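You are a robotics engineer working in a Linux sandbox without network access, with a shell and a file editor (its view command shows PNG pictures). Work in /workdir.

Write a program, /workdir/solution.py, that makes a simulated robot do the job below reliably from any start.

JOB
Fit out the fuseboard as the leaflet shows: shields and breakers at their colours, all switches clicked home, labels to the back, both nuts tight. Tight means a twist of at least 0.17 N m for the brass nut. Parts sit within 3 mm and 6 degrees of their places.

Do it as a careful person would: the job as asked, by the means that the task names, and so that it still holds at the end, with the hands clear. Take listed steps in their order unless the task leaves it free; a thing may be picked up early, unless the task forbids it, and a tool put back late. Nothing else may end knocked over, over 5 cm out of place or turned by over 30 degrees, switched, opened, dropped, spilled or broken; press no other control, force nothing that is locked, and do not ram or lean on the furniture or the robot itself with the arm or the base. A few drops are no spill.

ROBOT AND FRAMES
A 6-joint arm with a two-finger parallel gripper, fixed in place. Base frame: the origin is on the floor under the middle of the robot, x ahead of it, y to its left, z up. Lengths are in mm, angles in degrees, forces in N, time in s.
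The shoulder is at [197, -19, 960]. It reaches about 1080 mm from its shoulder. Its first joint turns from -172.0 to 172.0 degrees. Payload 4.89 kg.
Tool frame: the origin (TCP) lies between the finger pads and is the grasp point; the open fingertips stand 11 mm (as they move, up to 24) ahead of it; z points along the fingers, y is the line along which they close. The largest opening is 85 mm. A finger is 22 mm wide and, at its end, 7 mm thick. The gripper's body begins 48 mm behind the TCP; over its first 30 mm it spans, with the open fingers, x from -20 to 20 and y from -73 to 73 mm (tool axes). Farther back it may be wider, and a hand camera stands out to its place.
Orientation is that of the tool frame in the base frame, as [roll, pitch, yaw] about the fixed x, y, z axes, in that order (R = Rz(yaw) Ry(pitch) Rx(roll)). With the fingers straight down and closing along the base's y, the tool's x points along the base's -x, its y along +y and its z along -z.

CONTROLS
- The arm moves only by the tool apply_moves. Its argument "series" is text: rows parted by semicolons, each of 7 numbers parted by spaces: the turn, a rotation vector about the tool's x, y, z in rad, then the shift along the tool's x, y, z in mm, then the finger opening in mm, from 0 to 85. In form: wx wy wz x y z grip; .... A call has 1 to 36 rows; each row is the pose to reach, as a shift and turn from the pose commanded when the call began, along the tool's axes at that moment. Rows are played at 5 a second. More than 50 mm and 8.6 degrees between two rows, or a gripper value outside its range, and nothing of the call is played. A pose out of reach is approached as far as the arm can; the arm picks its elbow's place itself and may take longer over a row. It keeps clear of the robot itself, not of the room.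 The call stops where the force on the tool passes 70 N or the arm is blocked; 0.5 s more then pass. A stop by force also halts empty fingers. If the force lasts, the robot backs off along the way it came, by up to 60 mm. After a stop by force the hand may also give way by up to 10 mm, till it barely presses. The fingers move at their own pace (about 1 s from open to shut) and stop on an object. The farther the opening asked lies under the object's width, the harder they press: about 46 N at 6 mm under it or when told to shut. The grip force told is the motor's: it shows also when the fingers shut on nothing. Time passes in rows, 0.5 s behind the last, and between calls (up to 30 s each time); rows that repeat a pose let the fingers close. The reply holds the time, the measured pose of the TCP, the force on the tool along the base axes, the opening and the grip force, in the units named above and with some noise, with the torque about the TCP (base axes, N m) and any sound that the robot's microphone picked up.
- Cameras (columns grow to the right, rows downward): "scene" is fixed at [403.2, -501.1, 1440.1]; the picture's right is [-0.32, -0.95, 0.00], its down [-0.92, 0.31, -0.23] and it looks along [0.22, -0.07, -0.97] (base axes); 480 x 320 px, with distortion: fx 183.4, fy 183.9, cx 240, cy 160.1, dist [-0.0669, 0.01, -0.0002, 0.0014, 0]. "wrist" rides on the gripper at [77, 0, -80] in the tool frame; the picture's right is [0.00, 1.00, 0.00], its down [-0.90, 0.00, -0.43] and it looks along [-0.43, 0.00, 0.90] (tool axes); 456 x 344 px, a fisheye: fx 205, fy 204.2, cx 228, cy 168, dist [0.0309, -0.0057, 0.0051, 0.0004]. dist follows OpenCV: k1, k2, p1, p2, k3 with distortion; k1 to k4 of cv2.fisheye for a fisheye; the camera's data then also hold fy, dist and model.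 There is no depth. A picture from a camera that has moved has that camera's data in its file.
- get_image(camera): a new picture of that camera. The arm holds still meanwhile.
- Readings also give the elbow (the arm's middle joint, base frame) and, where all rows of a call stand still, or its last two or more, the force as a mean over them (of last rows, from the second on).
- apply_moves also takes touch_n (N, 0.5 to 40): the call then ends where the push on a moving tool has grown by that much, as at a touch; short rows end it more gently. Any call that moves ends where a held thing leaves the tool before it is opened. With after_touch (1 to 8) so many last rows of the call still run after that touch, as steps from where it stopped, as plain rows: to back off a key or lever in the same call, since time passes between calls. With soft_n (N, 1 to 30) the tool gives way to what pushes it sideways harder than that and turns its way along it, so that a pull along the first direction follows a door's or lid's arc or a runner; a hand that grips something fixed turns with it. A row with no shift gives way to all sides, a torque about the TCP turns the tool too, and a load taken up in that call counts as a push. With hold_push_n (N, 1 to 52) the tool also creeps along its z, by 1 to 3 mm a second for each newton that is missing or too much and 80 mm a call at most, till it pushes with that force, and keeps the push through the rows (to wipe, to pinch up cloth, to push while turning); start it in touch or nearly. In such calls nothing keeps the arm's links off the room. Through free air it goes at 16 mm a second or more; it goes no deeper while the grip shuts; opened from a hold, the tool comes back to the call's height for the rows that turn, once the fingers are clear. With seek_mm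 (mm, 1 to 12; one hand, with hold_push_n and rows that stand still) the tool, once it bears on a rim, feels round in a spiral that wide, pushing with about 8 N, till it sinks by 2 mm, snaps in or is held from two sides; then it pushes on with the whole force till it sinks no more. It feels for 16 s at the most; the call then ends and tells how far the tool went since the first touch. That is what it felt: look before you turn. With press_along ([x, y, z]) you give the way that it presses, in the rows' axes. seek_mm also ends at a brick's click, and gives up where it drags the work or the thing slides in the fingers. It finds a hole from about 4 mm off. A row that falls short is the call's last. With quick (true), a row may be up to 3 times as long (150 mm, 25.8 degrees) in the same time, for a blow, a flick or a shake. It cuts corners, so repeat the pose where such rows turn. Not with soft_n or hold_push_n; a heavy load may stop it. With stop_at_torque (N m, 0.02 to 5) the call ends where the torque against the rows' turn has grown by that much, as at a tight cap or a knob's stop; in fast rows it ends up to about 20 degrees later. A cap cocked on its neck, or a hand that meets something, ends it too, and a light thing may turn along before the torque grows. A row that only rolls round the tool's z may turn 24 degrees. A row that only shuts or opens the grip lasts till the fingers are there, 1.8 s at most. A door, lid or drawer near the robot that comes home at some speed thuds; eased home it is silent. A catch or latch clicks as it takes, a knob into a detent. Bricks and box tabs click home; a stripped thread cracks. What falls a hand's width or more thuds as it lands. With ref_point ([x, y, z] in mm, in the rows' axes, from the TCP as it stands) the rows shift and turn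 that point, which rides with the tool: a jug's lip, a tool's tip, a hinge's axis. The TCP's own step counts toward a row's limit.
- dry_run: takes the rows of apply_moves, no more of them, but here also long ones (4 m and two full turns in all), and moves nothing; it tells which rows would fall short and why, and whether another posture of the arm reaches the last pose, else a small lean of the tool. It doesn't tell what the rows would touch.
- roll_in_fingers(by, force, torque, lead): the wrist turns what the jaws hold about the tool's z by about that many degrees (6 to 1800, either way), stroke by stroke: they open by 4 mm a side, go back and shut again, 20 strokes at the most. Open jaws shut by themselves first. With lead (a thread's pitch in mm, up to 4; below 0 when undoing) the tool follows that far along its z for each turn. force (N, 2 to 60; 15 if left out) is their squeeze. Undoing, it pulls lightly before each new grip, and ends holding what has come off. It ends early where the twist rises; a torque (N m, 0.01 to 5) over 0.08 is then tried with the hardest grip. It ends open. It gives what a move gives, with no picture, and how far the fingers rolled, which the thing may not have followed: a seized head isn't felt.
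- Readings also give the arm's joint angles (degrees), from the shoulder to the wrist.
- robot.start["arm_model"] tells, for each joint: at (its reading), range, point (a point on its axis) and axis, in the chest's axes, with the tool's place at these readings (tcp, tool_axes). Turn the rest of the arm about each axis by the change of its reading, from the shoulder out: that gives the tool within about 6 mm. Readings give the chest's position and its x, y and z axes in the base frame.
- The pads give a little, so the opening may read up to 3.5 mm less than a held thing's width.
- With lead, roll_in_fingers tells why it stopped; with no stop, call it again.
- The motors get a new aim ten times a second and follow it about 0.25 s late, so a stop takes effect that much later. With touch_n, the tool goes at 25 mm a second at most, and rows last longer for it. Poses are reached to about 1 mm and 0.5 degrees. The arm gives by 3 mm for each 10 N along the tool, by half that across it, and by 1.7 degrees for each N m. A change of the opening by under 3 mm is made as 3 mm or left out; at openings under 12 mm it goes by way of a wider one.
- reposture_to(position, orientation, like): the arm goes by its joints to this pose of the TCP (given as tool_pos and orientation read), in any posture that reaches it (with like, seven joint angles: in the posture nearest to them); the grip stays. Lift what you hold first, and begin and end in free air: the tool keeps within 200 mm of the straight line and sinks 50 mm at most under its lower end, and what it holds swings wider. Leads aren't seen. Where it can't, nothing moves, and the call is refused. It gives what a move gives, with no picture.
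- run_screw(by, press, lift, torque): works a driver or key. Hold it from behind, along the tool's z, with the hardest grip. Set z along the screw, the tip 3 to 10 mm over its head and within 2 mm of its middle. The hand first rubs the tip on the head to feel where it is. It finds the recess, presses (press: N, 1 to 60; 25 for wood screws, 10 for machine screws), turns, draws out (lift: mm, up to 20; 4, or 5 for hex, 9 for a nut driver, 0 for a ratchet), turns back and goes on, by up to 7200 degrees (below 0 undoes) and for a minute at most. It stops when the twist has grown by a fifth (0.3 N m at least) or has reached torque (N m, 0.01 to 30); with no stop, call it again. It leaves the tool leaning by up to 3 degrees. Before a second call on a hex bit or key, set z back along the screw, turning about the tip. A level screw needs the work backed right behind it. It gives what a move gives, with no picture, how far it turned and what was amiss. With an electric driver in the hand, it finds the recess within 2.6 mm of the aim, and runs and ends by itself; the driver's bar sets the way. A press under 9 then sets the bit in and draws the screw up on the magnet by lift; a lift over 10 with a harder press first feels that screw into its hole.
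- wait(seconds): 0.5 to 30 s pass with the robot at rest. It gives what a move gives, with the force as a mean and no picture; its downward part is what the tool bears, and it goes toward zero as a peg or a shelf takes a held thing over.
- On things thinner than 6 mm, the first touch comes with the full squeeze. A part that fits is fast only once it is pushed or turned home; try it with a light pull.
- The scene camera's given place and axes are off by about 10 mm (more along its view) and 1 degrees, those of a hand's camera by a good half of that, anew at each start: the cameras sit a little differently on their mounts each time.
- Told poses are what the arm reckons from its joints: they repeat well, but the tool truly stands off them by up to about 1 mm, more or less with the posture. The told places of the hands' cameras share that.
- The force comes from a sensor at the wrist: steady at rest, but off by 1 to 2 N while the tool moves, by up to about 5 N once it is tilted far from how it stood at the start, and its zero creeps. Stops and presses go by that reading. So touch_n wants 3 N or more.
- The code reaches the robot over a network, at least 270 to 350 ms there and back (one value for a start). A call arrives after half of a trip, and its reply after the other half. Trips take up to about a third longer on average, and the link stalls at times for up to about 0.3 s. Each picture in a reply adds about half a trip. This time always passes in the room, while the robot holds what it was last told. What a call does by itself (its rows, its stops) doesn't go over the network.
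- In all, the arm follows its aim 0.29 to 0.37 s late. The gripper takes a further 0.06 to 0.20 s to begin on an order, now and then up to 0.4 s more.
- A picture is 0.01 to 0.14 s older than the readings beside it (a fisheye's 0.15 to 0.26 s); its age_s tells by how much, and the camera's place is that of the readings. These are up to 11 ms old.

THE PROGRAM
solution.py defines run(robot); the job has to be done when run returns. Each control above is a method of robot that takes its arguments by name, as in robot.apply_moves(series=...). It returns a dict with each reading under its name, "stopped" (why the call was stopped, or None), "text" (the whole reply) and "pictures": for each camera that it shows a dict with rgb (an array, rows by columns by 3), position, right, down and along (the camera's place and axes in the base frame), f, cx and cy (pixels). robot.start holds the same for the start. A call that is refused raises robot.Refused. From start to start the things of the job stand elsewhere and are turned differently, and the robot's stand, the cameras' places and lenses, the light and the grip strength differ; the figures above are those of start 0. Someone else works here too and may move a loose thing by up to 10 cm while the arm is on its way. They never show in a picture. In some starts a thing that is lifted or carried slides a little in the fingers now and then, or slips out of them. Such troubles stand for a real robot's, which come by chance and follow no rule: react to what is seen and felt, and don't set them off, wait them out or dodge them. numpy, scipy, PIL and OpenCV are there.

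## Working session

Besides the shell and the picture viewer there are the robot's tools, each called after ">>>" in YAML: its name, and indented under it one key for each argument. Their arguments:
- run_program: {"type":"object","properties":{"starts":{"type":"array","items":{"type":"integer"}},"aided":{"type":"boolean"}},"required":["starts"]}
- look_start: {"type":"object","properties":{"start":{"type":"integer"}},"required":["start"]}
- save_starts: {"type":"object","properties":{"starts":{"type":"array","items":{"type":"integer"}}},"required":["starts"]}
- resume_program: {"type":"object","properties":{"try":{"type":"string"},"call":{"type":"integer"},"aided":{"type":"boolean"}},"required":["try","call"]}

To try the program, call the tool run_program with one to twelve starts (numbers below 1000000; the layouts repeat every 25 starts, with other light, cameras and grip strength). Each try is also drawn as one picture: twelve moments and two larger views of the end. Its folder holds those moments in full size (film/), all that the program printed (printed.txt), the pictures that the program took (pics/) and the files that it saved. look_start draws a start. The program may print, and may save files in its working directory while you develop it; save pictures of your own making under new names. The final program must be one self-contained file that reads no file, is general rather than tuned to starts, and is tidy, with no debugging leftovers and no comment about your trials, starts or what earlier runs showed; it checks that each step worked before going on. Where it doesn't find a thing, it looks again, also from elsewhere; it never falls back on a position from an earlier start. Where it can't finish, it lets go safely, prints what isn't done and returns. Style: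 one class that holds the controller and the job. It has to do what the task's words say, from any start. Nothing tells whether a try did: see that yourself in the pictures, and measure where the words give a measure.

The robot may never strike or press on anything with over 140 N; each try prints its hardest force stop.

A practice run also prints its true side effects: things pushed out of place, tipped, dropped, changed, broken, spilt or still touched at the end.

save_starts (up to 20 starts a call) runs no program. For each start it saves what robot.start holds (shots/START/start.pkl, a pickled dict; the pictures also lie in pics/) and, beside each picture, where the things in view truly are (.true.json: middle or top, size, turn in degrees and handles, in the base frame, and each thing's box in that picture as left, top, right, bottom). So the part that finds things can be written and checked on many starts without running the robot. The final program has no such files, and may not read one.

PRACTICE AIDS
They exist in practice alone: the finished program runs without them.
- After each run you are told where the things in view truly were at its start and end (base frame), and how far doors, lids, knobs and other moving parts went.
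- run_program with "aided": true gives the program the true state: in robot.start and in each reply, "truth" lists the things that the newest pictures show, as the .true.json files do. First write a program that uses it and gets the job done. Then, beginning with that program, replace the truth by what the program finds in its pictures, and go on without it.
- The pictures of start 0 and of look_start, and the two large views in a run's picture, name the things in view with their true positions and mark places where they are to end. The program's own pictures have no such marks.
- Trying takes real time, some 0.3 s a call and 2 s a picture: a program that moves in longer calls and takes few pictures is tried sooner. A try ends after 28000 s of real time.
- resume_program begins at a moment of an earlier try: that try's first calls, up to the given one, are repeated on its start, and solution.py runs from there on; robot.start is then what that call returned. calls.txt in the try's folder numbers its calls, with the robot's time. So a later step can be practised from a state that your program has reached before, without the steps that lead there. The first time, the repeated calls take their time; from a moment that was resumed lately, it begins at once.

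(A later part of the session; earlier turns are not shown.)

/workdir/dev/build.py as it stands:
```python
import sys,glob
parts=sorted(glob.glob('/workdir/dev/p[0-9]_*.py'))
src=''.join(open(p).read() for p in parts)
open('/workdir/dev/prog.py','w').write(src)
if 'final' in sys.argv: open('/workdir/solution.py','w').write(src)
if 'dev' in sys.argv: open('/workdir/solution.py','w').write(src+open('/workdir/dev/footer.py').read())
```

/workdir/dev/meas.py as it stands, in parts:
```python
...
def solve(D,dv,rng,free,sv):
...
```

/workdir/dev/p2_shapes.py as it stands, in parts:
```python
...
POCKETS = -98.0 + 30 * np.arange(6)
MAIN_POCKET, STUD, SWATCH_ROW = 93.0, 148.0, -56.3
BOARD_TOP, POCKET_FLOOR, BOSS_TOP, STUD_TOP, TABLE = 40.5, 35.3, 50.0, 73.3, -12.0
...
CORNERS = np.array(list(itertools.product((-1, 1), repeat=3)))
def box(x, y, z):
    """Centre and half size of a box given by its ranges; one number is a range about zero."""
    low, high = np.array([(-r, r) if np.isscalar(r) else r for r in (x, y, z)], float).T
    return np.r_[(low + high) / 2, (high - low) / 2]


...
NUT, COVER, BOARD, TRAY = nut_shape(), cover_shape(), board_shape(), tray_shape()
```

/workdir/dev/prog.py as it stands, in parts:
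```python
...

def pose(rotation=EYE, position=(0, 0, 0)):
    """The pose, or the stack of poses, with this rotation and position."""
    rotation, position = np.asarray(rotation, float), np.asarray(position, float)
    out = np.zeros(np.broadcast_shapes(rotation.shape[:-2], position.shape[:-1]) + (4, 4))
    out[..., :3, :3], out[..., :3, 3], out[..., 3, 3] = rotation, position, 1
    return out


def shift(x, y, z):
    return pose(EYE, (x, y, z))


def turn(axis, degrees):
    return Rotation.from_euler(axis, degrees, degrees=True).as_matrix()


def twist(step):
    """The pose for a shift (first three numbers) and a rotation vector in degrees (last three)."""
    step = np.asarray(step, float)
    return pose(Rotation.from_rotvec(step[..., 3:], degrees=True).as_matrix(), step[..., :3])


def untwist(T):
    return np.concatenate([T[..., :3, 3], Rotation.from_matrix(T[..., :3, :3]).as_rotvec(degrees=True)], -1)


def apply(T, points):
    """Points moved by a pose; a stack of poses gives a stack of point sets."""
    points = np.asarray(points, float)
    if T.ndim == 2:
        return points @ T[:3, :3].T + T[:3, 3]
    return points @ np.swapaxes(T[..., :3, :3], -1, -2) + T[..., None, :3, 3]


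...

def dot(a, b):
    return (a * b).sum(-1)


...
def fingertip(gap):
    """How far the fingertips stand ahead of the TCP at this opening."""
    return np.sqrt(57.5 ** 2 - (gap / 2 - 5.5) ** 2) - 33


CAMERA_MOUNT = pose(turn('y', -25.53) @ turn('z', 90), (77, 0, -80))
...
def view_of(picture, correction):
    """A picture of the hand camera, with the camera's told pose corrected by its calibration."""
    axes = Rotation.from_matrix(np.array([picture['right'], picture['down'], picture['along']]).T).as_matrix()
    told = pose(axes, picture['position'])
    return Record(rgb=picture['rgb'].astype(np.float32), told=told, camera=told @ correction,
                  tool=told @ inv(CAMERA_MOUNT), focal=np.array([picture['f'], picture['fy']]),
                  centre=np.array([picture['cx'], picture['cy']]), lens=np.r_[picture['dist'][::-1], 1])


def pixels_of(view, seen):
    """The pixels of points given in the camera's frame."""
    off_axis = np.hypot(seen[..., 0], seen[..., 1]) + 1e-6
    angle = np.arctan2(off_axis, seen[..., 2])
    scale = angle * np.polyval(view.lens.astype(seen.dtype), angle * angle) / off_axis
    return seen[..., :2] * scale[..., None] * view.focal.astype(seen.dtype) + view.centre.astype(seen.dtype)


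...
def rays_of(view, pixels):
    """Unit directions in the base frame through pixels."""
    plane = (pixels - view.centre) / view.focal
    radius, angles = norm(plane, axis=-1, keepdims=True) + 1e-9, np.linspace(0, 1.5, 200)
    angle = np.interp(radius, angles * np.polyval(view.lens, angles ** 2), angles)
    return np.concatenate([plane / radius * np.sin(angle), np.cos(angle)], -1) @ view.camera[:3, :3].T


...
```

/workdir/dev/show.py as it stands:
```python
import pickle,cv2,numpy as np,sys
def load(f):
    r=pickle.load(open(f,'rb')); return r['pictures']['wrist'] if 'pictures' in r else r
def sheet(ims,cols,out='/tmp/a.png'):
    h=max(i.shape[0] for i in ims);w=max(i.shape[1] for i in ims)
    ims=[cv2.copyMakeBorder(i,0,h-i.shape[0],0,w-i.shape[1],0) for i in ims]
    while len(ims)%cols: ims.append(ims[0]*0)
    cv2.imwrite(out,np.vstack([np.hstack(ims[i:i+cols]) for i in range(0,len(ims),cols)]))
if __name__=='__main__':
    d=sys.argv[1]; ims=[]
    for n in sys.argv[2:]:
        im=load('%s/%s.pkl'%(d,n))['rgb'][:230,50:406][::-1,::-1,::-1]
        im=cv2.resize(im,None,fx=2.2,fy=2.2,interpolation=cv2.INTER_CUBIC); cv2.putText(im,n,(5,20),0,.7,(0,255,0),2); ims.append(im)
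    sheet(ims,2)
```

View /tmp/a.png

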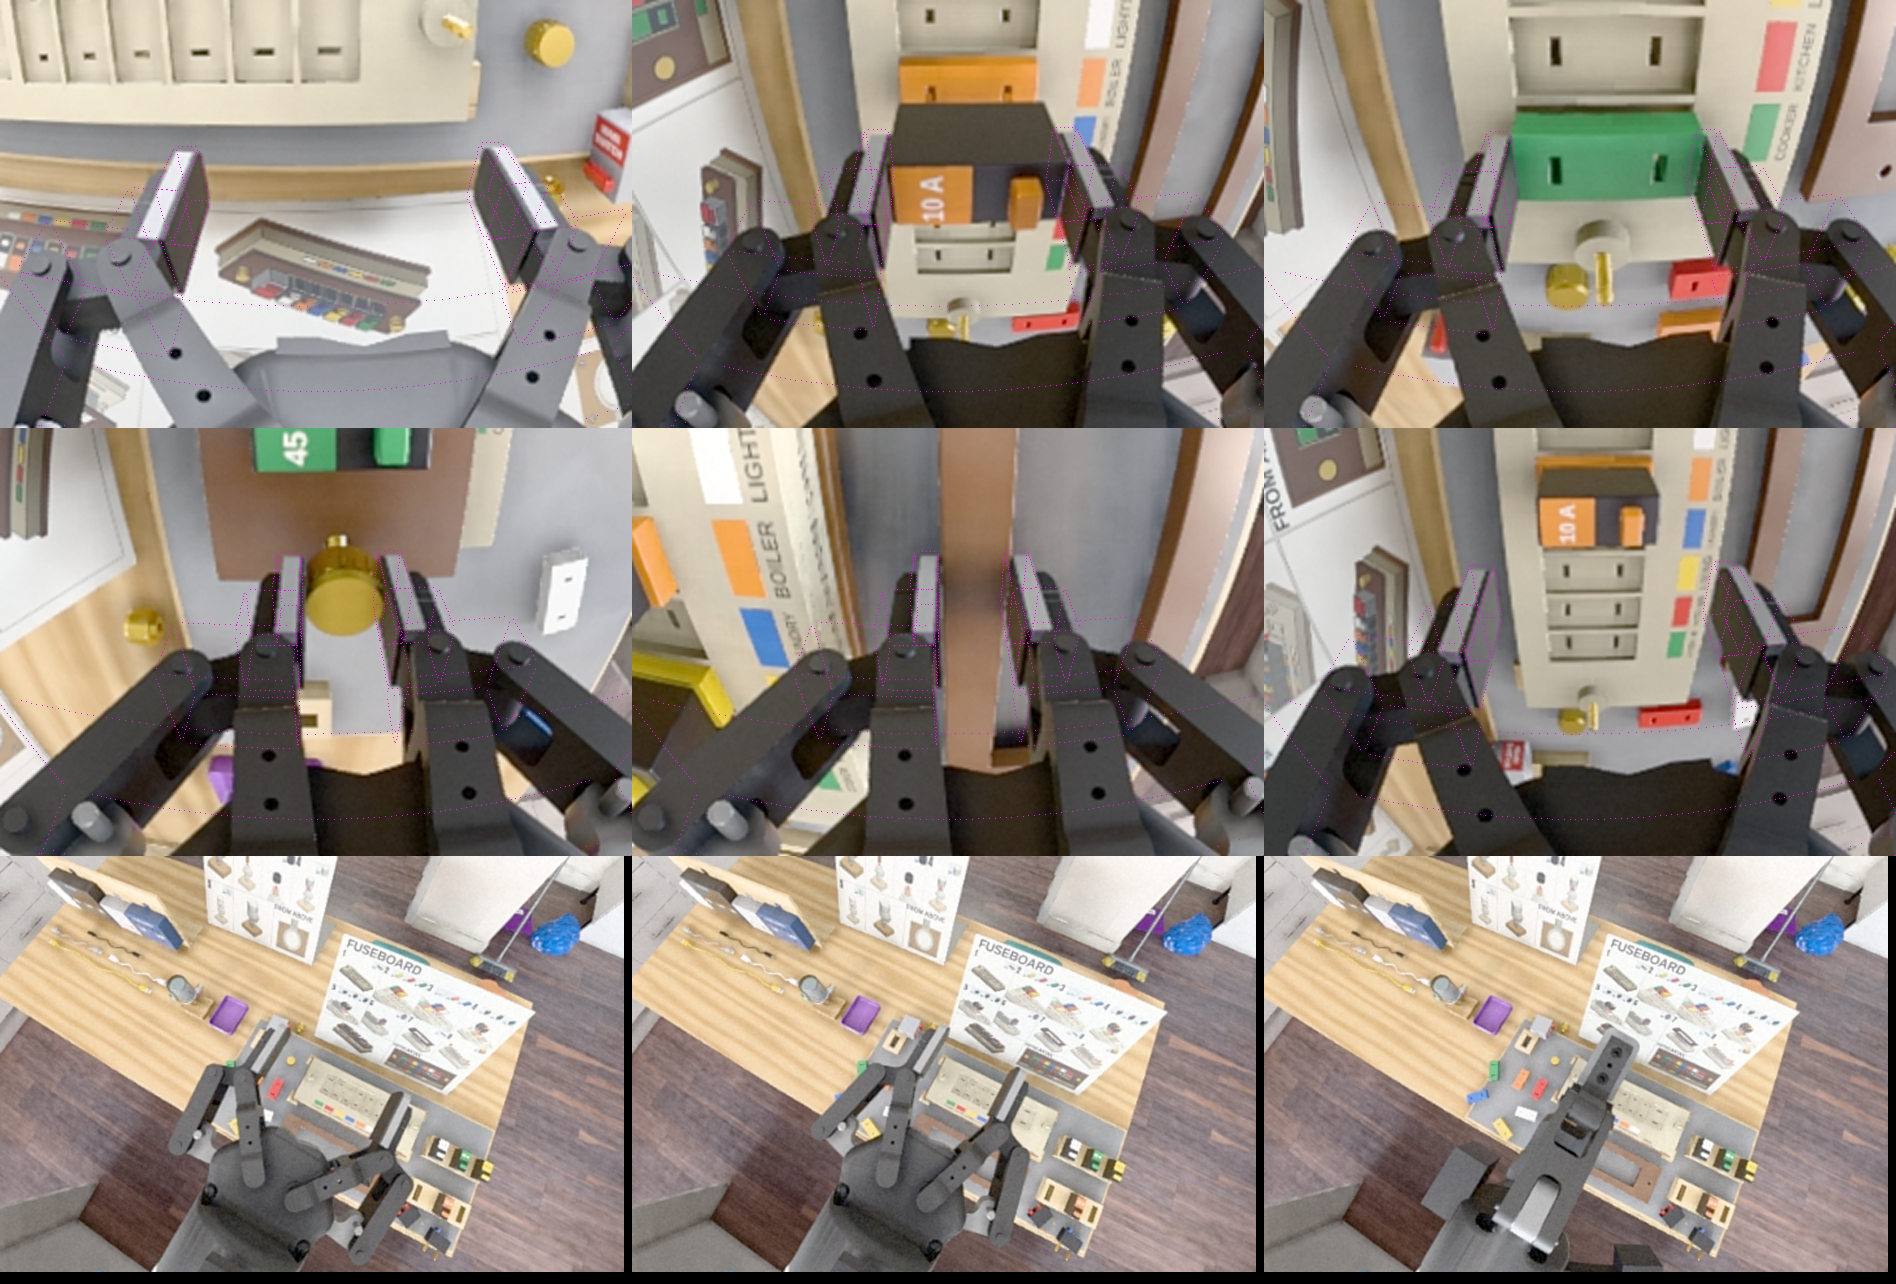

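```bash
cd /workdir/dev; cat >> p2_shapes.py <<'E'


def finger_boxes(gap, widest=None):
    """Boxes round the two fingers in the tool frame, for one opening or for a range of them."""
    widest = widest or gap
    near, far, tip, base = gap / 2, widest / 2, fingertip(gap), fingertip(widest)
    one = np.array([box(11, (near, far + 7.5), (base - 38, tip)), box(8, (near, far + 13.5), (base - 38, tip - 7)),
                    box(14, (near, far + 32), (base - 57, tip - 38)), box(20, (near, far + 42), (-60, tip - 54))])
    return np.vstack([one, one * (1, -1, 1, 1, 1, 1)])


PALM = np.array([box(20, 73, (-78, -48)), box(38, 70, (-100, -78)), box(40, 42, (-160, -100)),
                 box(48, 48, (-300, -160))])
CAMERA_CASE = np.array([box((58, 100), 24, (-120, -70)), box((35, 85), 18, (-135, -95))])


def placed(T, boxes):
    """Boxes at a pose, each as a row of its centre, half size and three axes."""
    axes = np.broadcast_to(np.swapaxes(T[..., None, :3, :3], -1, -2), T.shape[:-2] + (len(boxes), 3, 3))
    centres = apply(T, boxes[:, :3])
    return np.concatenate([centres, np.broadcast_to(boxes[:, 3:], centres.shape),
                           axes.reshape(centres.shape[:-1] + (9,))], -1)


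def blocks_of(things):
    return np.vstack([np.zeros((0, 15))] + [placed(thing.pose, thing.shape.boxes) for thing in things])


def corners_of(blocks):
    axes = blocks[..., 6:].reshape(blocks.shape[:-1] + (3, 3))
    return blocks[..., None, :3] + (CORNERS * blocks[..., None, 3:6]) @ axes
E
cat > p3_vision.py <<'E'


# --------------------------------------------------------------------------------------- pictures

def view_of(picture, correction, gap):
    """A picture of the hand camera, with the camera's told pose corrected by its calibration."""
    axes = Rotation.from_matrix(np.array([picture['right'], picture['down'], picture['along']]).T).as_matrix()
    told = pose(axes, picture['position'])
    tool = told @ inv(CAMERA_MOUNT)
    return Record(rgb=picture['rgb'].astype(np.float32), told=told, camera=told @ correction, tool=tool,
                  hand=placed(tool, np.vstack([finger_boxes(gap), PALM[:2]])), lens=np.r_[picture['dist'][::-1], 1],
                  focal=np.array([picture['f'], picture['fy']]), centre=np.array([picture['cx'], picture['cy']]))


def pixels_of(view, seen):
    """The pixels of points given in the camera's frame."""
    off_axis = np.hypot(seen[..., 0], seen[..., 1]) + 1e-6
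    angle = np.arctan2(off_axis, seen[..., 2])
    scale = angle * np.polyval(view.lens.astype(seen.dtype), angle * angle) / off_axis
    return seen[..., :2] * scale[..., None] * view.focal.astype(seen.dtype) + view.centre.astype(seen.dtype)


def project(view, points):
    return pixels_of(view, apply(inv(view.camera), points))


def in_picture(view, pixels, border=3):
    height, width = view.rgb.shape[:2]
    offset = pixels - view.centre
    return (dot(offset, offset) < (width / 2 - 5 - border) ** 2) & (abs(pixels[..., 1] - height / 2) < height / 2 - border)


def rays_of(view, pixels):
    """Unit directions in the base frame through pixels."""
    plane = (pixels - view.centre) / view.focal
    radius, angles = norm(plane, axis=-1, keepdims=True) + 1e-9, np.linspace(0, 1.5, 200)
    angle = np.interp(radius, angles * np.polyval(view.lens, angles ** 2), angles)
    return np.concatenate([plane / radius * np.sin(angle), np.cos(angle)], -1) @ view.camera[:3, :3].T


def sample(image, pixels):
    """An image's values at a table of pixels."""
    return cv2.remap(image, pixels.astype(np.float32), None, cv2.INTER_LINEAR, borderMode=cv2.BORDER_REPLICATE)


def reach_of(origin, rays, blocks, grown=0.0):
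    """How far rays from one point go until they enter each block; infinite where they miss it."""
    axes = blocks[:, 6:].reshape(-1, 3, 3)
    middle, half = axes @ (blocks[:, :3] - origin)[..., None], np.maximum(blocks[:, 3:6, None] + grown, 0.3)
    slowness = 1 / ((axes @ rays.T).astype(np.float32) + 1e-9)
    middle, spread = middle.astype(np.float32) * slowness, half.astype(np.float32) * abs(slowness)
    near, far = (middle - spread).max(1), (middle + spread).min(1)
    return np.where((far > near) & (near > 0), near, np.inf)


def unhidden(view, points, blocks):
    """Which points neither the hand nor any of the blocks hides from the camera."""
    eye = view.camera[:3, 3]
    distance = norm(points - eye, axis=1)
    rays = (points - eye) / distance[:, None]
    free = reach_of(eye, rays, view.hand, 1.0).min(0)
    return np.minimum(free, reach_of(eye, rays, blocks, -0.7).min(0, initial=np.inf)) > distance - 1


# ------------------------------------------------------------------------------- fitting by edges

def match_edges(view, T, shape, blocks, span):
    """The visible edge samples of a shape, each with the nearest strong edge of the picture across it."""
    edges, eye = shape.edges, apply(inv(T), view.camera[:3, 3])
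    towards = eye - edges[:, :3]
    towards /= norm(towards, axis=1, keepdims=True)
    one, other = dot(towards, edges[:, 6:9]), dot(towards, edges[:, 9:12])
    edges = edges[np.where(edges[:, 12] > 0, one * other < 0, np.maximum(one, other) > 0.15)]
    points = apply(T, edges[:, :3])
    pixels = project(view, points)
    along = project(view, apply(T, edges[:, :3] + edges[:, 3:6])) - pixels
    length = norm(along, axis=1)
    solid = blocks if shape is NUT else np.vstack([blocks, placed(T, shape.boxes)])
    keep = in_picture(view, pixels) & (length > 0.3) & unhidden(view, points, solid)
    if not keep.any():
        return None
    pixels, along = pixels[keep], along[keep] / length[keep, None]
    across, steps = along[:, ::-1] * (1, -1), np.arange(-span - 1.5, span + 1.6, 0.5)
    lines = pixels[:, None] + steps[:, None] * across[:, None]
    profile = sum(sample(view.rgb, lines + side * along[:, None]) for side in (-1, 0, 1)) / 3
    slope = 2 * norm(gaussian_filter1d(profile, 1.2, axis=1, order=1, mode='nearest'), axis=2)
    before, here, after = slope[:, :-2], slope[:, 1:-1], slope[:, 2:]
    peaks = np.where((here > before) & (here >= after), here, 0)
    best = np.arange(len(pixels)), (np.sqrt(peaks) * np.exp(-(steps[1:-1] / span) ** 2)).argmax(1)
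    bend = np.minimum(before[best] - 2 * here[best] + after[best], -1e-6)
    offset = steps[1:-1][best[1]] + np.clip((before[best] - after[best]) / bend, -1, 1) / 4
    return Record(view=view, points=edges[keep, :3], pixels=pixels + offset[:, None] * across, across=across,
                  offset=offset, weight=np.clip(peaks[best] / 16 - 0.15, 0, 1))


def misfit(match, seen):
    """How far a match's samples lie off their edges, for one or several poses in the camera's frame."""
    return dot(pixels_of(match.view, apply(seen, match.points)) - match.pixels, match.across)


def robust_step(residuals, weights, drift, spread, span):
    """A Gauss-Newton step from residuals at a point (first row) and at small steps off it."""
    slopes, step = (residuals[1:] - residuals[0]) / NUDGE, np.zeros(len(drift))
    for _ in range(5):
        trust = slopes * weights / (1 + ((residuals[0] + step @ slopes) / (0.25 * span)) ** 2)
        step = -np.linalg.solve(trust @ slopes.T + np.diag(1 / spread ** 2), trust @ residuals[0] + drift / spread ** 2)
    return step


NUDGE = 0.01
NUDGES = twist(np.vstack([np.zeros(6), NUDGE * np.eye(6)]))


def fit_edges(views, T, shape, blocks, spans, spread=(5,) * 6):
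    """A pose refined on the edges in some views, and the share of its edges that the views bear out.
    The spread tells how far it is expected to move along and about its own axes."""
    first, share = T, 0.0
    for span in spans:
        matches = [m for m in (match_edges(view, T, shape, blocks, span) for view in views) if m]
        if not matches:
            break
        residuals = np.hstack([misfit(m, inv(m.view.camera) @ T @ NUDGES) for m in matches])
        weights = np.hstack([m.weight for m in matches])
        share = np.mean(np.sqrt(weights) * np.exp(-residuals[0] ** 2 / 2))
        T = T @ twist(robust_step(residuals, weights, untwist(inv(first) @ T), np.array(spread, float), span))
    return T, share


def calibrate(views, board, correction, spans):
    """The board's pose and the camera's correction that together fit views from several sides."""
    still = np.repeat(NUDGES[:1], 6, 0)
    board_nudges, camera_nudges = np.vstack([NUDGES, still]), np.vstack([NUDGES[:1], still, NUDGES[1:]])
    spread = np.array([5, 5, 5, 0.002, 0.002, 2, 5, 5, 5, 1, 1, 1])
    for span in spans:
        matches = [m for m in (match_edges(view, board, BOARD, blocks_of([]), span) for view in views) if m]
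        residuals = np.hstack([misfit(m, inv(m.view.camera @ camera_nudges) @ board @ board_nudges) for m in matches])
        step = robust_step(residuals, np.hstack([m.weight for m in matches]), np.zeros(12), spread, span)
        board, correction = board @ twist(step[:6]), correction @ twist(step[6:])
        for view in views:
            view.camera = view.told @ correction
    return board, correction, np.mean(abs(residuals[0]) < 1)


# ------------------------------------------------------------------------------- finding the board

SWATCHES = np.c_[POCKETS, np.full(6, SWATCH_ROW), np.full(6, BOARD_TOP)]
PLAIN_TOP = np.array([(x, y, BOARD_TOP) for x in np.arange(-150, 151, 20) for y in (-40, 40)])


def swatch_maps(rgb):
    """How strongly each pixel shows green, red, yellow and blue."""
    r, g, b = np.moveaxis(rgb / (rgb.max(-1, keepdims=True) + 30), -1, 0)
    return g - np.maximum(r, b), r - g - abs(g - b), g - b - (r - g) - 0.15, b - (r + g) / 2 - 0.08


def blobs_of(strength, level):
    """The weighted middles of the patches where a map passes a level."""
    count, labels = cv2.connectedComponents((strength > level).astype(np.uint8))
    rows, columns = np.indices(labels.shape)
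    sums = [np.bincount(labels.ravel(), (v * (strength - level)).ravel(), count)[1:] for v in (columns, rows, 1)]
    return (np.c_[sums[0], sums[1]] / sums[2][:, None])[sums[2] > 0.1]


def spot_board(view):
    """The board's rough pose and the pixels of its green and blue swatches, or None."""
    maps, eye, best = swatch_maps(view.rgb), view.camera[:3, 3], (0.8, None)
    for pair in itertools.product(blobs_of(maps[0], 0.06), blobs_of(maps[3], 0.04)):
        rays = rays_of(view, np.array(pair))
        green, blue = rays / -rays[:, 2:]
        drop = (POCKETS[3] - POCKETS[0]) / norm(blue - green)
        if rays[:, 2].max() > -0.3 or not 100 < drop < 700:
            continue
        heading = np.degrees(np.arctan2(*(blue - green)[1::-1]))
        board = pose(turn('z', heading), eye + drop * green) @ shift(*-SWATCHES[0])
        pixels, points = project(view, apply(board, SWATCHES))[None], apply(board, PLAIN_TOP)
        plain = project(view, points)
        plain = plain[in_picture(view, plain) & unhidden(view, points, blocks_of([]))]
        if len(plain) < 12 or sample(maps[1], pixels)[0, 1] < 0.1 or sample(maps[2], pixels)[0, 2] < 0:
            continue
        top = np.log(sample(view.rgb, plain[None])[0] + 10)
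        even = np.mean(abs(top - np.median(top, 0)).max(1) < 0.22)
        if even > best[0]:
            best = even, (board, np.array(pair))
    return best[1]


def rough_calibration(sightings, board):
    """The board's pose and the camera's correction from the swatches' pixels in several views."""
    def unpack(x):
        return board @ twist(np.r_[x[:3], 0, 0, x[3]]), twist(x[4:])

    def residuals(x):
        there, correction = unpack(x)
        errors = [pixels_of(view, apply(inv(view.told @ correction) @ there, SWATCHES[[0, 3]])) - pixels
                  for view, pixels in sightings]
        return np.r_[np.ravel(errors), x[4:7] / 12, x[7:] / 1.0]

    return unpack(least_squares(residuals, np.zeros(10), loss='soft_l1').x)
E
python build.py; cat > t_cal.py <<'E'
from prog import *
import pickle,time
out={}
for s in range(25):
    d=pickle.load(open('../data/s%d.pkl'%s,'rb')); V=dict(d['views']); B=d['B']
    if s==21: B=B@shift(-50,0,0)
    t=time.time()
    v=view_of(V['search'],np.eye(4),85); f=spot_board(v)
    e0=None if f is None else untwist(inv(B)@f[0])[[0,1,2,5]].round(0)
    views=[view_of(V['cal%d'%i],np.eye(4),85) for i in range(7)]
    sp=[spot_board(v) for v in views]
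    sg=[(v,f[1]) for v,f in zip(views,sp) if f]
    b,c=rough_calibration(sg,[f for f in sp if f][0][0])
    for v in views: v.camera=v.told@c
    b2,c2,q=calibrate(views,b,c,(5,4,3,2,2,2))
    print(s,e0,''.join('+' if f else '-' for f in sp),untwist(inv(c2)@c).round(1),'|',untwist(inv(B)@b2)[[0,1,2,5]].round(2),untwist(c2).round(1),q.round(2),round(time.time()-t,1))
    out[s]=(b2,c2)
pickle.dump(out,open('../data/cal.pkl','wb'))
E
python t_cal.py
```

```text
0 [-3.  5. -5.  1.] +++++++ [ 0.3  0.9  0.1  0.2 -0.1 -0.1] | [-0.13 -0.02 -0.4  -0.11] [-6.2 -0.9 -6.9 -0.  -0.2  0.5] 0.94 0.3
1 [  5.   9. -10.   0.] +++++++ [-0.   1.1  0.2  0.3  0.  -0.1] | [-0.13 -0.33 -0.32 -0.15] [  4.9  -3.3 -13.1  -0.3  -0.3   0.3] 0.96 0.3
2 None +++++++ [-1.1 -5.8  7.3 -0.2  0.4 -0.4] | [-5.420e+00  5.450e+00  2.413e+01  1.000e-02] [ 14.   12.  -15.8   0.1   0.6   0.3] 0.81 0.2
3 None ++++-+- [ 0.5 -6.6  2.9 -0.3  0.1  0.4] | [-138.71  145.63 -555.75  -16.91] [ 200.5 -414.1  434.4  -12.6  -13.3    9.3] 0.63 0.5
4 None +++++++ [-0.2  0.9 -0.3  0.2  0.1 -0.1] | [-0.33 -0.81 -0.75  0.04] [ 4.  -7.   4.6  0.1 -0.4  0.5] 0.96 0.2
5 [ 6.  7. -5. -1.] +++++++ [ 0.9  0.3 -0.2  0.  -0.2  0. ] | [-0.05 -0.2  -0.72 -0.25] [-0.7  0.9 -3.5  0.5  0.5 -0.4] 0.95 0.2
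6 [-0.  3. -0.  1.] +++++++ [ 0.5  1.8  0.5  0.4 -0.1 -0.2] | [-0.92 -0.69 -1.09  0.06] [-0.6 -4.1 -1.8 -0.3  0.   0.6] 0.94 0.2
7 [ 3.  5. -1.  0.] +++++++ [ 0.2  1.2  0.4  0.3 -0.1 -0.1] | [-0.18 -0.33 -0.97 -0.06] [ 4.6 -1.8 -6.  -0.2  0.1  0.3] 0.94 0.4
8 [-1. -0.  9. -0.] +++++++ [ 0.2  0.9 -0.2  0.2 -0.1 -0. ] | [-0.73 -0.4  -0.78  0.01] [ 1.7 -5.3  8.4  0.1 -0.2 -0.2] 0.95 0.3
9 [-3. -4.  2. -0.] +++++++ [ 0.8  1.1 -0.4  0.2 -0.2 -0.1] | [-0.16 -0.24 -0.85 -0.03] [-1.5 -3.3  4.1 -0.5 -0.2 -0.3] 0.93 0.2
10 [ 1. -6.  1. -0.] +++++++ [-0.3  0.4 -0.2  0.   0.1  0. ] | [ 0.1  -0.25 -0.48 -0.02] [ 1.2  1.2  7.6 -0.1 -0.3 -0.3] 0.96 0.3
11 [ 2.  8. -1. -0.] +++++++ [ 0.4  0.5 -0.6  0.1 -0.1 -0.1] | [ 0.22 -0.03  0.15 -0.2 ] [ 3.5 -1.5 -7.   0.3  0.3  0.1] 0.92 0.3
12 [ 4. -5.  8. -0.] +++++++ [ 0.6  0.8 -0.1  0.2 -0.2 -0. ] | [ 0.3  -0.04 -0.09 -0.12] [ 0.8 -0.2  8.2  0.1  0.3 -0.1] 0.95 0.3
13 [ 6.  1. -8. -0.] +++++++ [ 0.5  1.5  0.3  0.4 -0.1 -0.1] | [-0.4  -0.23 -0.8   0.  ] [  4.6  -1.4 -11.9  -0.6   0.   -0.3] 0.96 0.3
14 [ 2.  5. -2.  1.] +++++++ [-0.   0.5 -0.5  0.1  0.  -0.1] | [-0.53  0.28 -0.5  -0.  ] [ 4.2 -1.4  0.1 -0.  -0.4  0.4] 0.95 0.3
15 [ 1. -5.  4.  1.] +++++++ [ 0.6  1.3 -0.3  0.3 -0.1 -0.1] | [ 0.29 -1.56 -1.92  0.02] [-0.7 -3.6  9.7  0.   0.4  0.5] 0.92 0.2
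16 [-1.  5. -2.  0.] +++++++ [ 0.1  1.  -0.   0.2 -0.  -0.1] | [-0.15  0.07 -0.29 -0.1 ] [ 3.1 -2.7 -4.2 -0.3 -0.3  0.2] 0.95 0.2
17 [-3. -2.  4.  0.] +++++++ [ 0.4  0.8 -0.1  0.2 -0.1 -0.1] | [-0.54  0.13 -1.15 -0.04] [-1.8 -2.  -0.4 -0.3 -0.4  0.2] 0.96 0.2
18 None +++++++ [ 0.4  1.1 -0.2  0.3 -0.1 -0.1] | [-0.3  -0.1  -0.77 -0.02] [ 5.  -0.4  3.5 -0.3  0.1  0.2] 0.93 0.2
19 None +++++++ [ 0.4  1.  -0.5  0.2 -0.1 -0.1] | [ 0.41  0.22 -0.21  0.02] [ 2.5 -0.6 10.1 -0.1  0.2  0.5] 0.95 0.2
20 [ 2. -4. -1. -1.] +++++++ [-0.2  0.4 -0.2  0.1  0.   0.1] | [ 0.01 -0.1  -0.57 -0.09] [-0.5 -0.1  4.4  0.1 -0.  -0.3] 0.97 0.3
21 [ 1.  0. 15.  0.] +++++-+ [ 1.1  2.  -2.   0.3 -0.4 -0.2] | [-0.25 -0.34 -1.35  0.03] [-2.3 -6.4 17.2  0.4  0.1  0.4] 0.96 0.2
22 [ 4.  4. -3.  0.] +++++++ [ 0.8  1.5 -0.3  0.3 -0.2 -0.1] | [-0.16 -0.05 -1.48 -0.18] [ 3.9 -3.6 -3.2 -0.5  0.1  0.2] 0.95 0.2
23 [ 2. -3.  5. -0.] +++++++ [ 0.7  1.4  0.2  0.3 -0.2 -0. ] | [-0.97 -1.01 -1.27 -0.02] [ 2.8 -2.3  2.7 -0.2  0.2 -0.1] 0.95 0.3
24 None +++++++ [ 0.6  0.8 -0.1  0.2 -0.1 -0.1] | [-0.35 -0.53 -1.35 -0.11] [ 4.2  3.2  5.5 -0.   0.3 -0. ] 0.96 0.3
```

```bash
cd /workdir/dev; cat > /tmp/t.py <<'E'
from prog import *
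import pickle,time
from show import sheet
ims=[]
for s in (2,3,21):
    d=pickle.load(open('../data/s%d.pkl'%s,'rb')); V=dict(d['views']); B=d['B']
    for i in range(7):
        v=view_of(V['cal%d'%i],np.eye(4),85); f=spot_board(v)
        print(s,i,None if f is None else untwist(inv(B)@f[0])[[0,1,2,5]].round(0))
for s in (2,3,4,18,19,24):
    d=pickle.load(open('../data/s%d.pkl'%s,'rb')); V=dict(d['views']); ims.append(V['search']['rgb'][::-1,::-1,::-1])
sheet(ims,3)
E
PYTHONPATH=. python /tmp/t.py
```

```text
Traceback (most recent call last):
  File "/tmp/t.py", line 1, in <module>
    from prog import *
  File "/workdir/dev/prog.py", line 13, in <module>
    import cv2
ModuleNotFoundError: No module named 'cv2'
```

View /tmp/a.png

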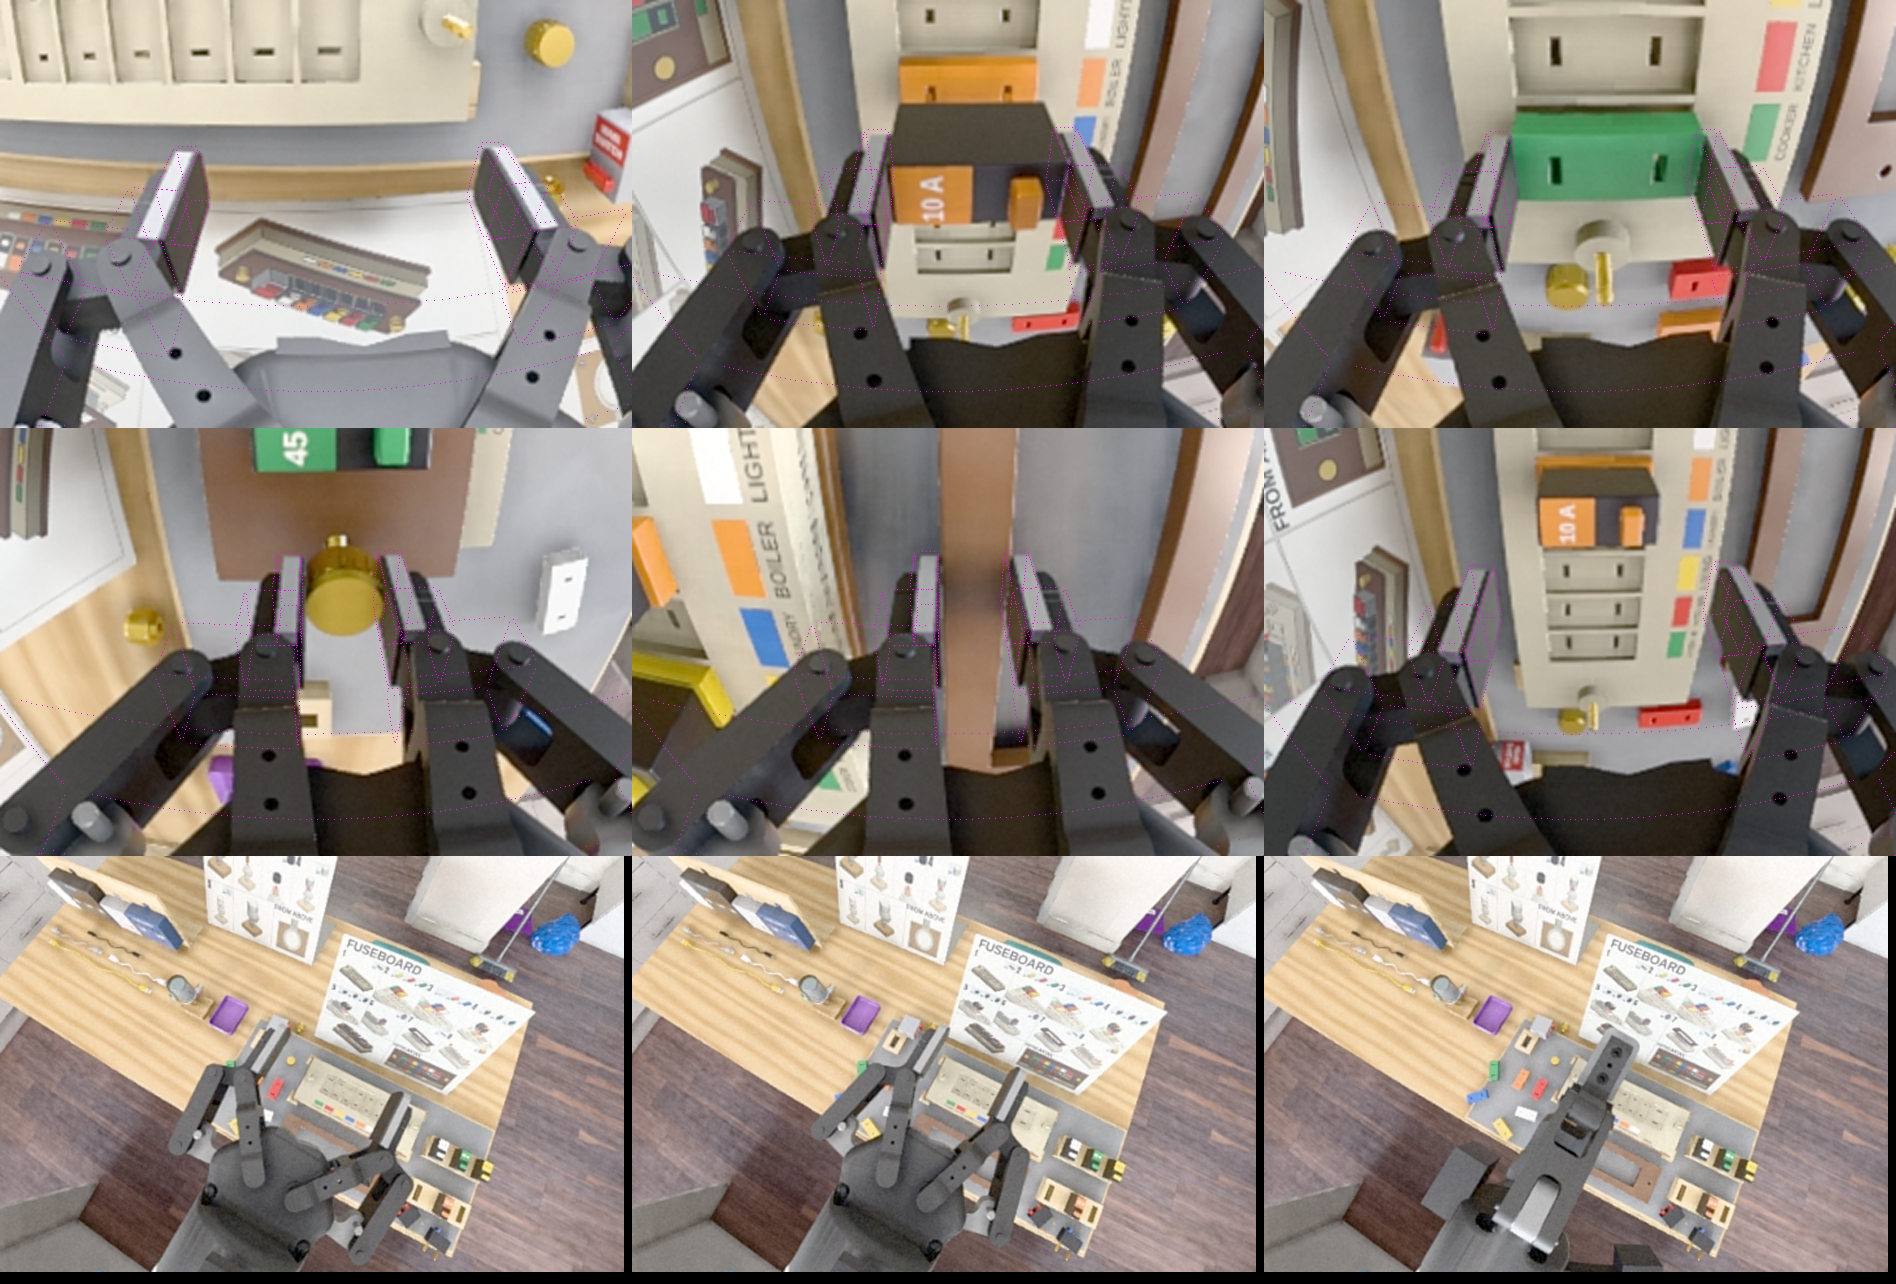

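```bash
cd /workdir/dev; echo $PYTHONPATH; python - < /tmp/t.py
```

```text
2 0 [12.  2.  5.  0.]
2 1 [11.  0.  3.  0.]
2 2 [-199.  493. -222.  -24.]
2 3 [-226.  388.  -97.  -23.]
2 4 [11.  2.  2.  0.]
2 5 [  2. -11.   4.  -0.]
2 6 [ -0. -11.   5.  -0.]
3 0 [ -62.  616. -371.  -29.]
3 1 [ 5. -0. -4. -0.]
3 2 [ 1.  5. -5. -0.]
3 3 [-278.  391. -125.  -22.]
3 4 None
3 5 [-1. -6. -5. -0.]
3 6 None
21 0 [-52.  -0.  16.   0.]
21 1 [-53.  -9.  14.   1.]
21 2 [-48.  -2.  20.   0.]
21 3 [-37.  -2.  19.   0.]
21 4 [-52.  -1.  17.   1.]
21 5 None
21 6 [-53.   1.   6.   0.]
```

```bash
cd /workdir/dev; python - <<'E'
s=open('p3_vision.py').read()
i=s.index("SWATCHES = ")
s=s[:i]+'''SWATCHES = np.c_[POCKETS, np.full(6, SWATCH_ROW), np.full(6, BOARD_TOP)]


def blobs_of(strength, levels):
    """The weighted middles of the patches where a map passes one of some levels."""
    found, (rows, columns) = [], np.indices(strength.shape)
    for level in levels:
        count, labels = cv2.connectedComponents((strength > level).astype(np.uint8))
        x, y, mass = (np.bincount(labels.ravel(), (v * (strength - level)).ravel(), count) for v in (columns, rows, 1))
        middles = [np.array([x[k], y[k]]) / mass[k] for k in range(1, count) if mass[k] > 0.15]
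        found += [middle for middle in middles if all(norm(middle - other) > 2 for other in found)]
    return found


def spot_board(view):
    """The board's pose from its row of swatches in one view, checked on its edges; or None."""
    r, g, b = np.moveaxis(view.rgb / (view.rgb.max(-1, keepdims=True) + 30), -1, 0)
    greens, blues = blobs_of(g - np.maximum(r, b), (0.12, 0.04)), blobs_of(b - (r + g) / 2, (0.22, 0.1))
    best = (0.42, None)
    for pair in itertools.product(greens, blues):
        rays = rays_of(view, np.array(pair))
        green, blue = rays / -rays[:, 2:]
        drop = (POCKETS[3] - POCKETS[0]) / (norm(blue - green) + 1e-6)
        if rays[:, 2].max() > -0.3 or not 100 < drop < 600:
            continue
        heading = np.degrees(np.arctan2(*(blue - green)[1::-1]))
        board = pose(turn('z', heading), view.camera[:3, 3] + drop * green) @ shift(*-SWATCHES[0])
        _, red, yellow, _, orange, _ = sample(view.rgb, project(view, apply(board, SWATCHES))[None])[0]
        if red[0] > 1.25 * red[1] and yellow[1] > 1.15 * yellow[2] and orange[0] > 1.15 * orange[2]:
            board, share = fit_edges([view], board, BOARD, blocks_of([]), (4, 3, 2, 2), (8, 8, 8, 0.5, 0.5, 2))
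            best = max(best, (share, board), key=lambda option: option[0])
    return best[1]


def rough_calibration(sightings):
    """The board's pose and the camera's correction that agree best with its poses in single views."""
    marks = np.array([(x, y, BOARD_TOP) for x in (-100, 100) for y in (-56, 30)])

    def unpack(x):
        return level(sightings[0][1]) @ twist(np.r_[x[:3], 0, 0, x[3]]), twist(x[4:])

    def residuals(x):
        board, correction = unpack(x)
        errors = [pixels_of(view, apply(inv(view.told @ correction) @ board, marks)) - project(view, apply(seen, marks))
                  for view, seen in sightings]
        return np.r_[np.ravel(errors), x[4:7] / 12, x[7:]]

    return unpack(least_squares(residuals, np.zeros(10), loss='soft_l1').x)
'''
open('p3_vision.py','w').write(s)
s=open('p1_geometry.py').read()
s=s.replace('''def dot(a, b):''','''def heading_of(direction):
    return np.degrees(np.arctan2(direction[..., 1], direction[..., 0]))


def level(T):
    """The pose stood upright, with the heading of its x axis kept."""
    return pose(turn('z', heading_of(T[:3, 0])), T[:3, 3])


def dot(a, b):''')
open('p1_geometry.py','w').write(s)
s=open('p3_vision.py').read()
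s=s.replace('''        heading = np.degrees(np.arctan2(*(blue - green)[1::-1]))
        board = pose(turn('z', heading), view''','''        board = pose(turn('z', heading_of(blue - green)), view''').replace("for level in levels:","for cut in levels:").replace("(strength > level)","(strength > cut)").replace("(strength - level)","(strength - cut)")
open('p3_vision.py','w').write(s)
s=open('t_cal.py').read()
s=s.replace("f[0])[[0","f)[[0").replace("sg=[(v,f[1]) for v,f in zip(views,sp) if f]","sg=[(v,f) for v,f in zip(views,sp) if f is not None]").replace("rough_calibration(sg,[f for f in sp if f][0][0])","rough_calibration(sg)").replace("'+' if f else","'+' if f is not None else")
s=s.replace("    t=time.time()\n","    t=time.time(); L.clear()\n").replace("out={}","""out={}
import prog
L=[]; fe=prog.fit_edges
def fe2(*a):
    r=fe(*a); L.append((norm((inv(B)@r[0])[:3,3])<30,r[1])); return r
prog.fit_edges=fe2""").replace("q.round(2),","q.round(2),'true',round(min(x for o,x in L if o),2),'false',round(max([0]+[x for o,x in L if not o]),2),len(L),")
open('t_cal.py','w').write(s)
E
python build.py; python t_cal.py
```

```text
0 [-4.  7. -7.  1.] +++++++ [-0.1 -0.   0.1  0.   0.  -0. ] | [-0.13 -0.02 -0.4  -0.11] [-6.2 -0.9 -6.9 -0.  -0.2  0.5] 0.94 true 0.75 false 0.68 47 0.5
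1 [ 5.  8. -9.  0.] +++++++ [-0.2  0.2  0.   0.1  0.1 -0. ] | [-0.13 -0.33 -0.32 -0.15] [  4.9  -3.3 -13.1  -0.3  -0.3   0.3] 0.96 true 0.76 false 0.69 54 0.6
2 [14. -4.  7.  0.] +++++++ [ 0.1  0.2 -0.2  0.  -0.  -0. ] | [ 0.17 -0.11 -0.86 -0.05] [ 8.3 -4.   4.1  0.   0.6  0.4] 0.96 true 0.69 false 0.67 58 0.6
3 [ 2. -5. -3. -0.] +++++++ [-0.2  0.6 -0.1  0.1  0.   0. ] | [-0.37 -0.54 -0.55 -0.08] [ 6.4  0.2 -3.4 -0.6 -0.2 -0.2] 0.95 true 0.69 false 0.66 44 0.5
4 [-1.  8.  6.  1.] +++++++ [-0.3  0.1 -0.1  0.   0.1 -0.1] | [-0.33 -0.81 -0.75  0.04] [ 4.  -7.   4.6  0.1 -0.4  0.5] 0.96 true 0.82 false 0.73 74 0.7
5 [ 7.  6. -3. -0.] +++++++ [ 0.2 -0.5  0.1 -0.1 -0.   0. ] | [-0.05 -0.2  -0.72 -0.25] [-0.7  0.9 -3.5  0.5  0.5 -0.4] 0.95 true 0.78 false 0.73 66 0.6
6 [ 0.  3. -1.  1.] +++++++ [ 0.   0.4 -0.1  0.1 -0.  -0. ] | [-0.92 -0.69 -1.09  0.06] [-0.6 -4.1 -1.8 -0.3  0.   0.6] 0.94 true 0.79 false 0.66 55 0.5
7 [ 6.  6. -4.  0.] +++++++ [-0.   0.2 -0.   0.1  0.  -0. ] | [-0.17 -0.33 -0.97 -0.06] [ 4.6 -1.8 -6.  -0.2  0.1  0.3] 0.94 true 0.84 false 0.66 39 0.7
8 [-1. -1. 11. -0.] +++++++ [-0.2 -0.  -0.  -0.   0.   0. ] | [-0.73 -0.4  -0.78  0.01] [ 1.7 -5.3  8.4  0.1 -0.2 -0.2] 0.95 true 0.67 false 0.76 42 0.5
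9 [-3. -4.  2.  0.] +++++++ [-0.1  0.4 -0.1  0.1  0.   0. ] | [-0.17 -0.24 -0.85 -0.03] [-1.5 -3.2  4.1 -0.5 -0.2 -0.3] 0.93 true 0.72 false 0.61 38 0.5
10 [ 0. -7.  3. -0.] +++++++ [-0.2  0.2 -0.1  0.   0.   0. ] | [ 0.1  -0.25 -0.48 -0.02] [ 1.2  1.2  7.6 -0.1 -0.3 -0.3] 0.96 true 0.77 false 0.88 60 0.6
11 [ 3.  9. -2. -0.] +++++++ [ 0.1 -0.3  0.1 -0.1 -0.  -0. ] | [ 0.22 -0.02  0.15 -0.2 ] [ 3.5 -1.5 -7.   0.3  0.3  0.1] 0.92 true 0.77 false 0.75 49 0.5
12 [ 4. -4.  7. -0.] +++++++ [ 0.  -0.2  0.  -0.1 -0.   0. ] | [ 0.3  -0.04 -0.09 -0.12] [ 0.8 -0.2  8.2  0.1  0.3 -0.1] 0.95 true 0.75 false 0.89 53 0.5
13 [  6.   3. -12.  -0.] +++++++ [-0.1  0.5 -0.   0.1  0.   0. ] | [-0.4  -0.23 -0.8   0.  ] [  4.6  -1.4 -11.9  -0.6   0.   -0.3] 0.96 true 0.7 false 0.74 49 0.5
14 [1. 4. 0. 1.] +++++++ [-0.3  0.   0.   0.   0.1 -0. ] | [-0.53  0.28 -0.5  -0.  ] [ 4.2 -1.4  0.1 -0.  -0.4  0.4] 0.95 true 0.81 false 0.72 66 0.5
15 [ 1. -6.  6.  1.] +++++++ [ 0.2  0.3 -0.4  0.  -0.  -0. ] | [ 0.29 -1.56 -1.92  0.02] [-0.7 -3.6  9.7  0.   0.4  0.5] 0.92 true 0.63 false 0.56 51 0.5
16 [-1.  5. -2.  0.] +++++++ [-0.3  0.2  0.   0.1  0.1 -0. ] | [-0.15  0.07 -0.28 -0.1 ] [ 3.1 -2.7 -4.2 -0.3 -0.3  0.2] 0.95 true 0.78 false 0.73 46 0.5
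17 [-5. -0.  1.  0.] +++++++ [-0.3  0.2  0.   0.1  0.1 -0. ] | [-0.54  0.13 -1.15 -0.04] [-1.8 -2.  -0.4 -0.3 -0.4  0.2] 0.96 true 0.79 false 0.94 51 0.5
18 None +++++++ [ 0.   0.3 -0.1  0.1 -0.  -0. ] | [-0.3  -0.1  -0.76 -0.02] [ 5.  -0.4  3.5 -0.3  0.1  0.2] 0.93 true 0.83 false 0.85 57 0.5
19 [ 5. -4. 11.  0.] +++++++ [ 0.   0.1 -0.1  0.  -0.   0. ] | [ 0.41  0.22 -0.21  0.02] [ 2.5 -0.6 10.1 -0.1  0.2  0.5] 0.95 true 0.76 false 0.67 42 0.5
20 [ 2. -3. -2. -1.] +++++++ [-0.2 -0.   0.  -0.   0.   0. ] | [ 0.01 -0.1  -0.57 -0.09] [-0.5 -0.1  4.4  0.1 -0.  -0.3] 0.97 true 0.82 false 0.82 46 0.5
21 [ 0.  0. 16.  0.] +++++++ [-0.9 -0.9  1.5  0.1  0.1 -0.2] | [-0.25 -0.34 -1.35  0.03] [-2.4 -6.4 17.2  0.4  0.1  0.4] 0.96 true 0.81 false 0.6 38 0.5
22 [ 4.  3. -2.  0.] +++++++ [-0.   0.5 -0.   0.1  0.  -0. ] | [-0.16 -0.05 -1.48 -0.18] [ 3.9 -3.6 -3.2 -0.5  0.1  0.2] 0.95 true 0.74 false 0.7 59 0.6
23 [ 4. -1.  3.  0.] +++++++ [ 0.   0.2 -0.2  0.  -0.   0. ] | [-0.97 -1.01 -1.27 -0.02] [ 2.8 -2.3  2.7 -0.2  0.2 -0.1] 0.95 true 0.8 false 0.8 37 0.4
24 [ 2. -9. -0. -0.] +++++++ [-0.  -0.1 -0.  -0.   0.   0. ] | [-0.35 -0.53 -1.35 -0.11] [ 4.2  3.2  5.5 -0.   0.3 -0. ] 0.96 true 0.75 false 0.61 65 0.6
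```

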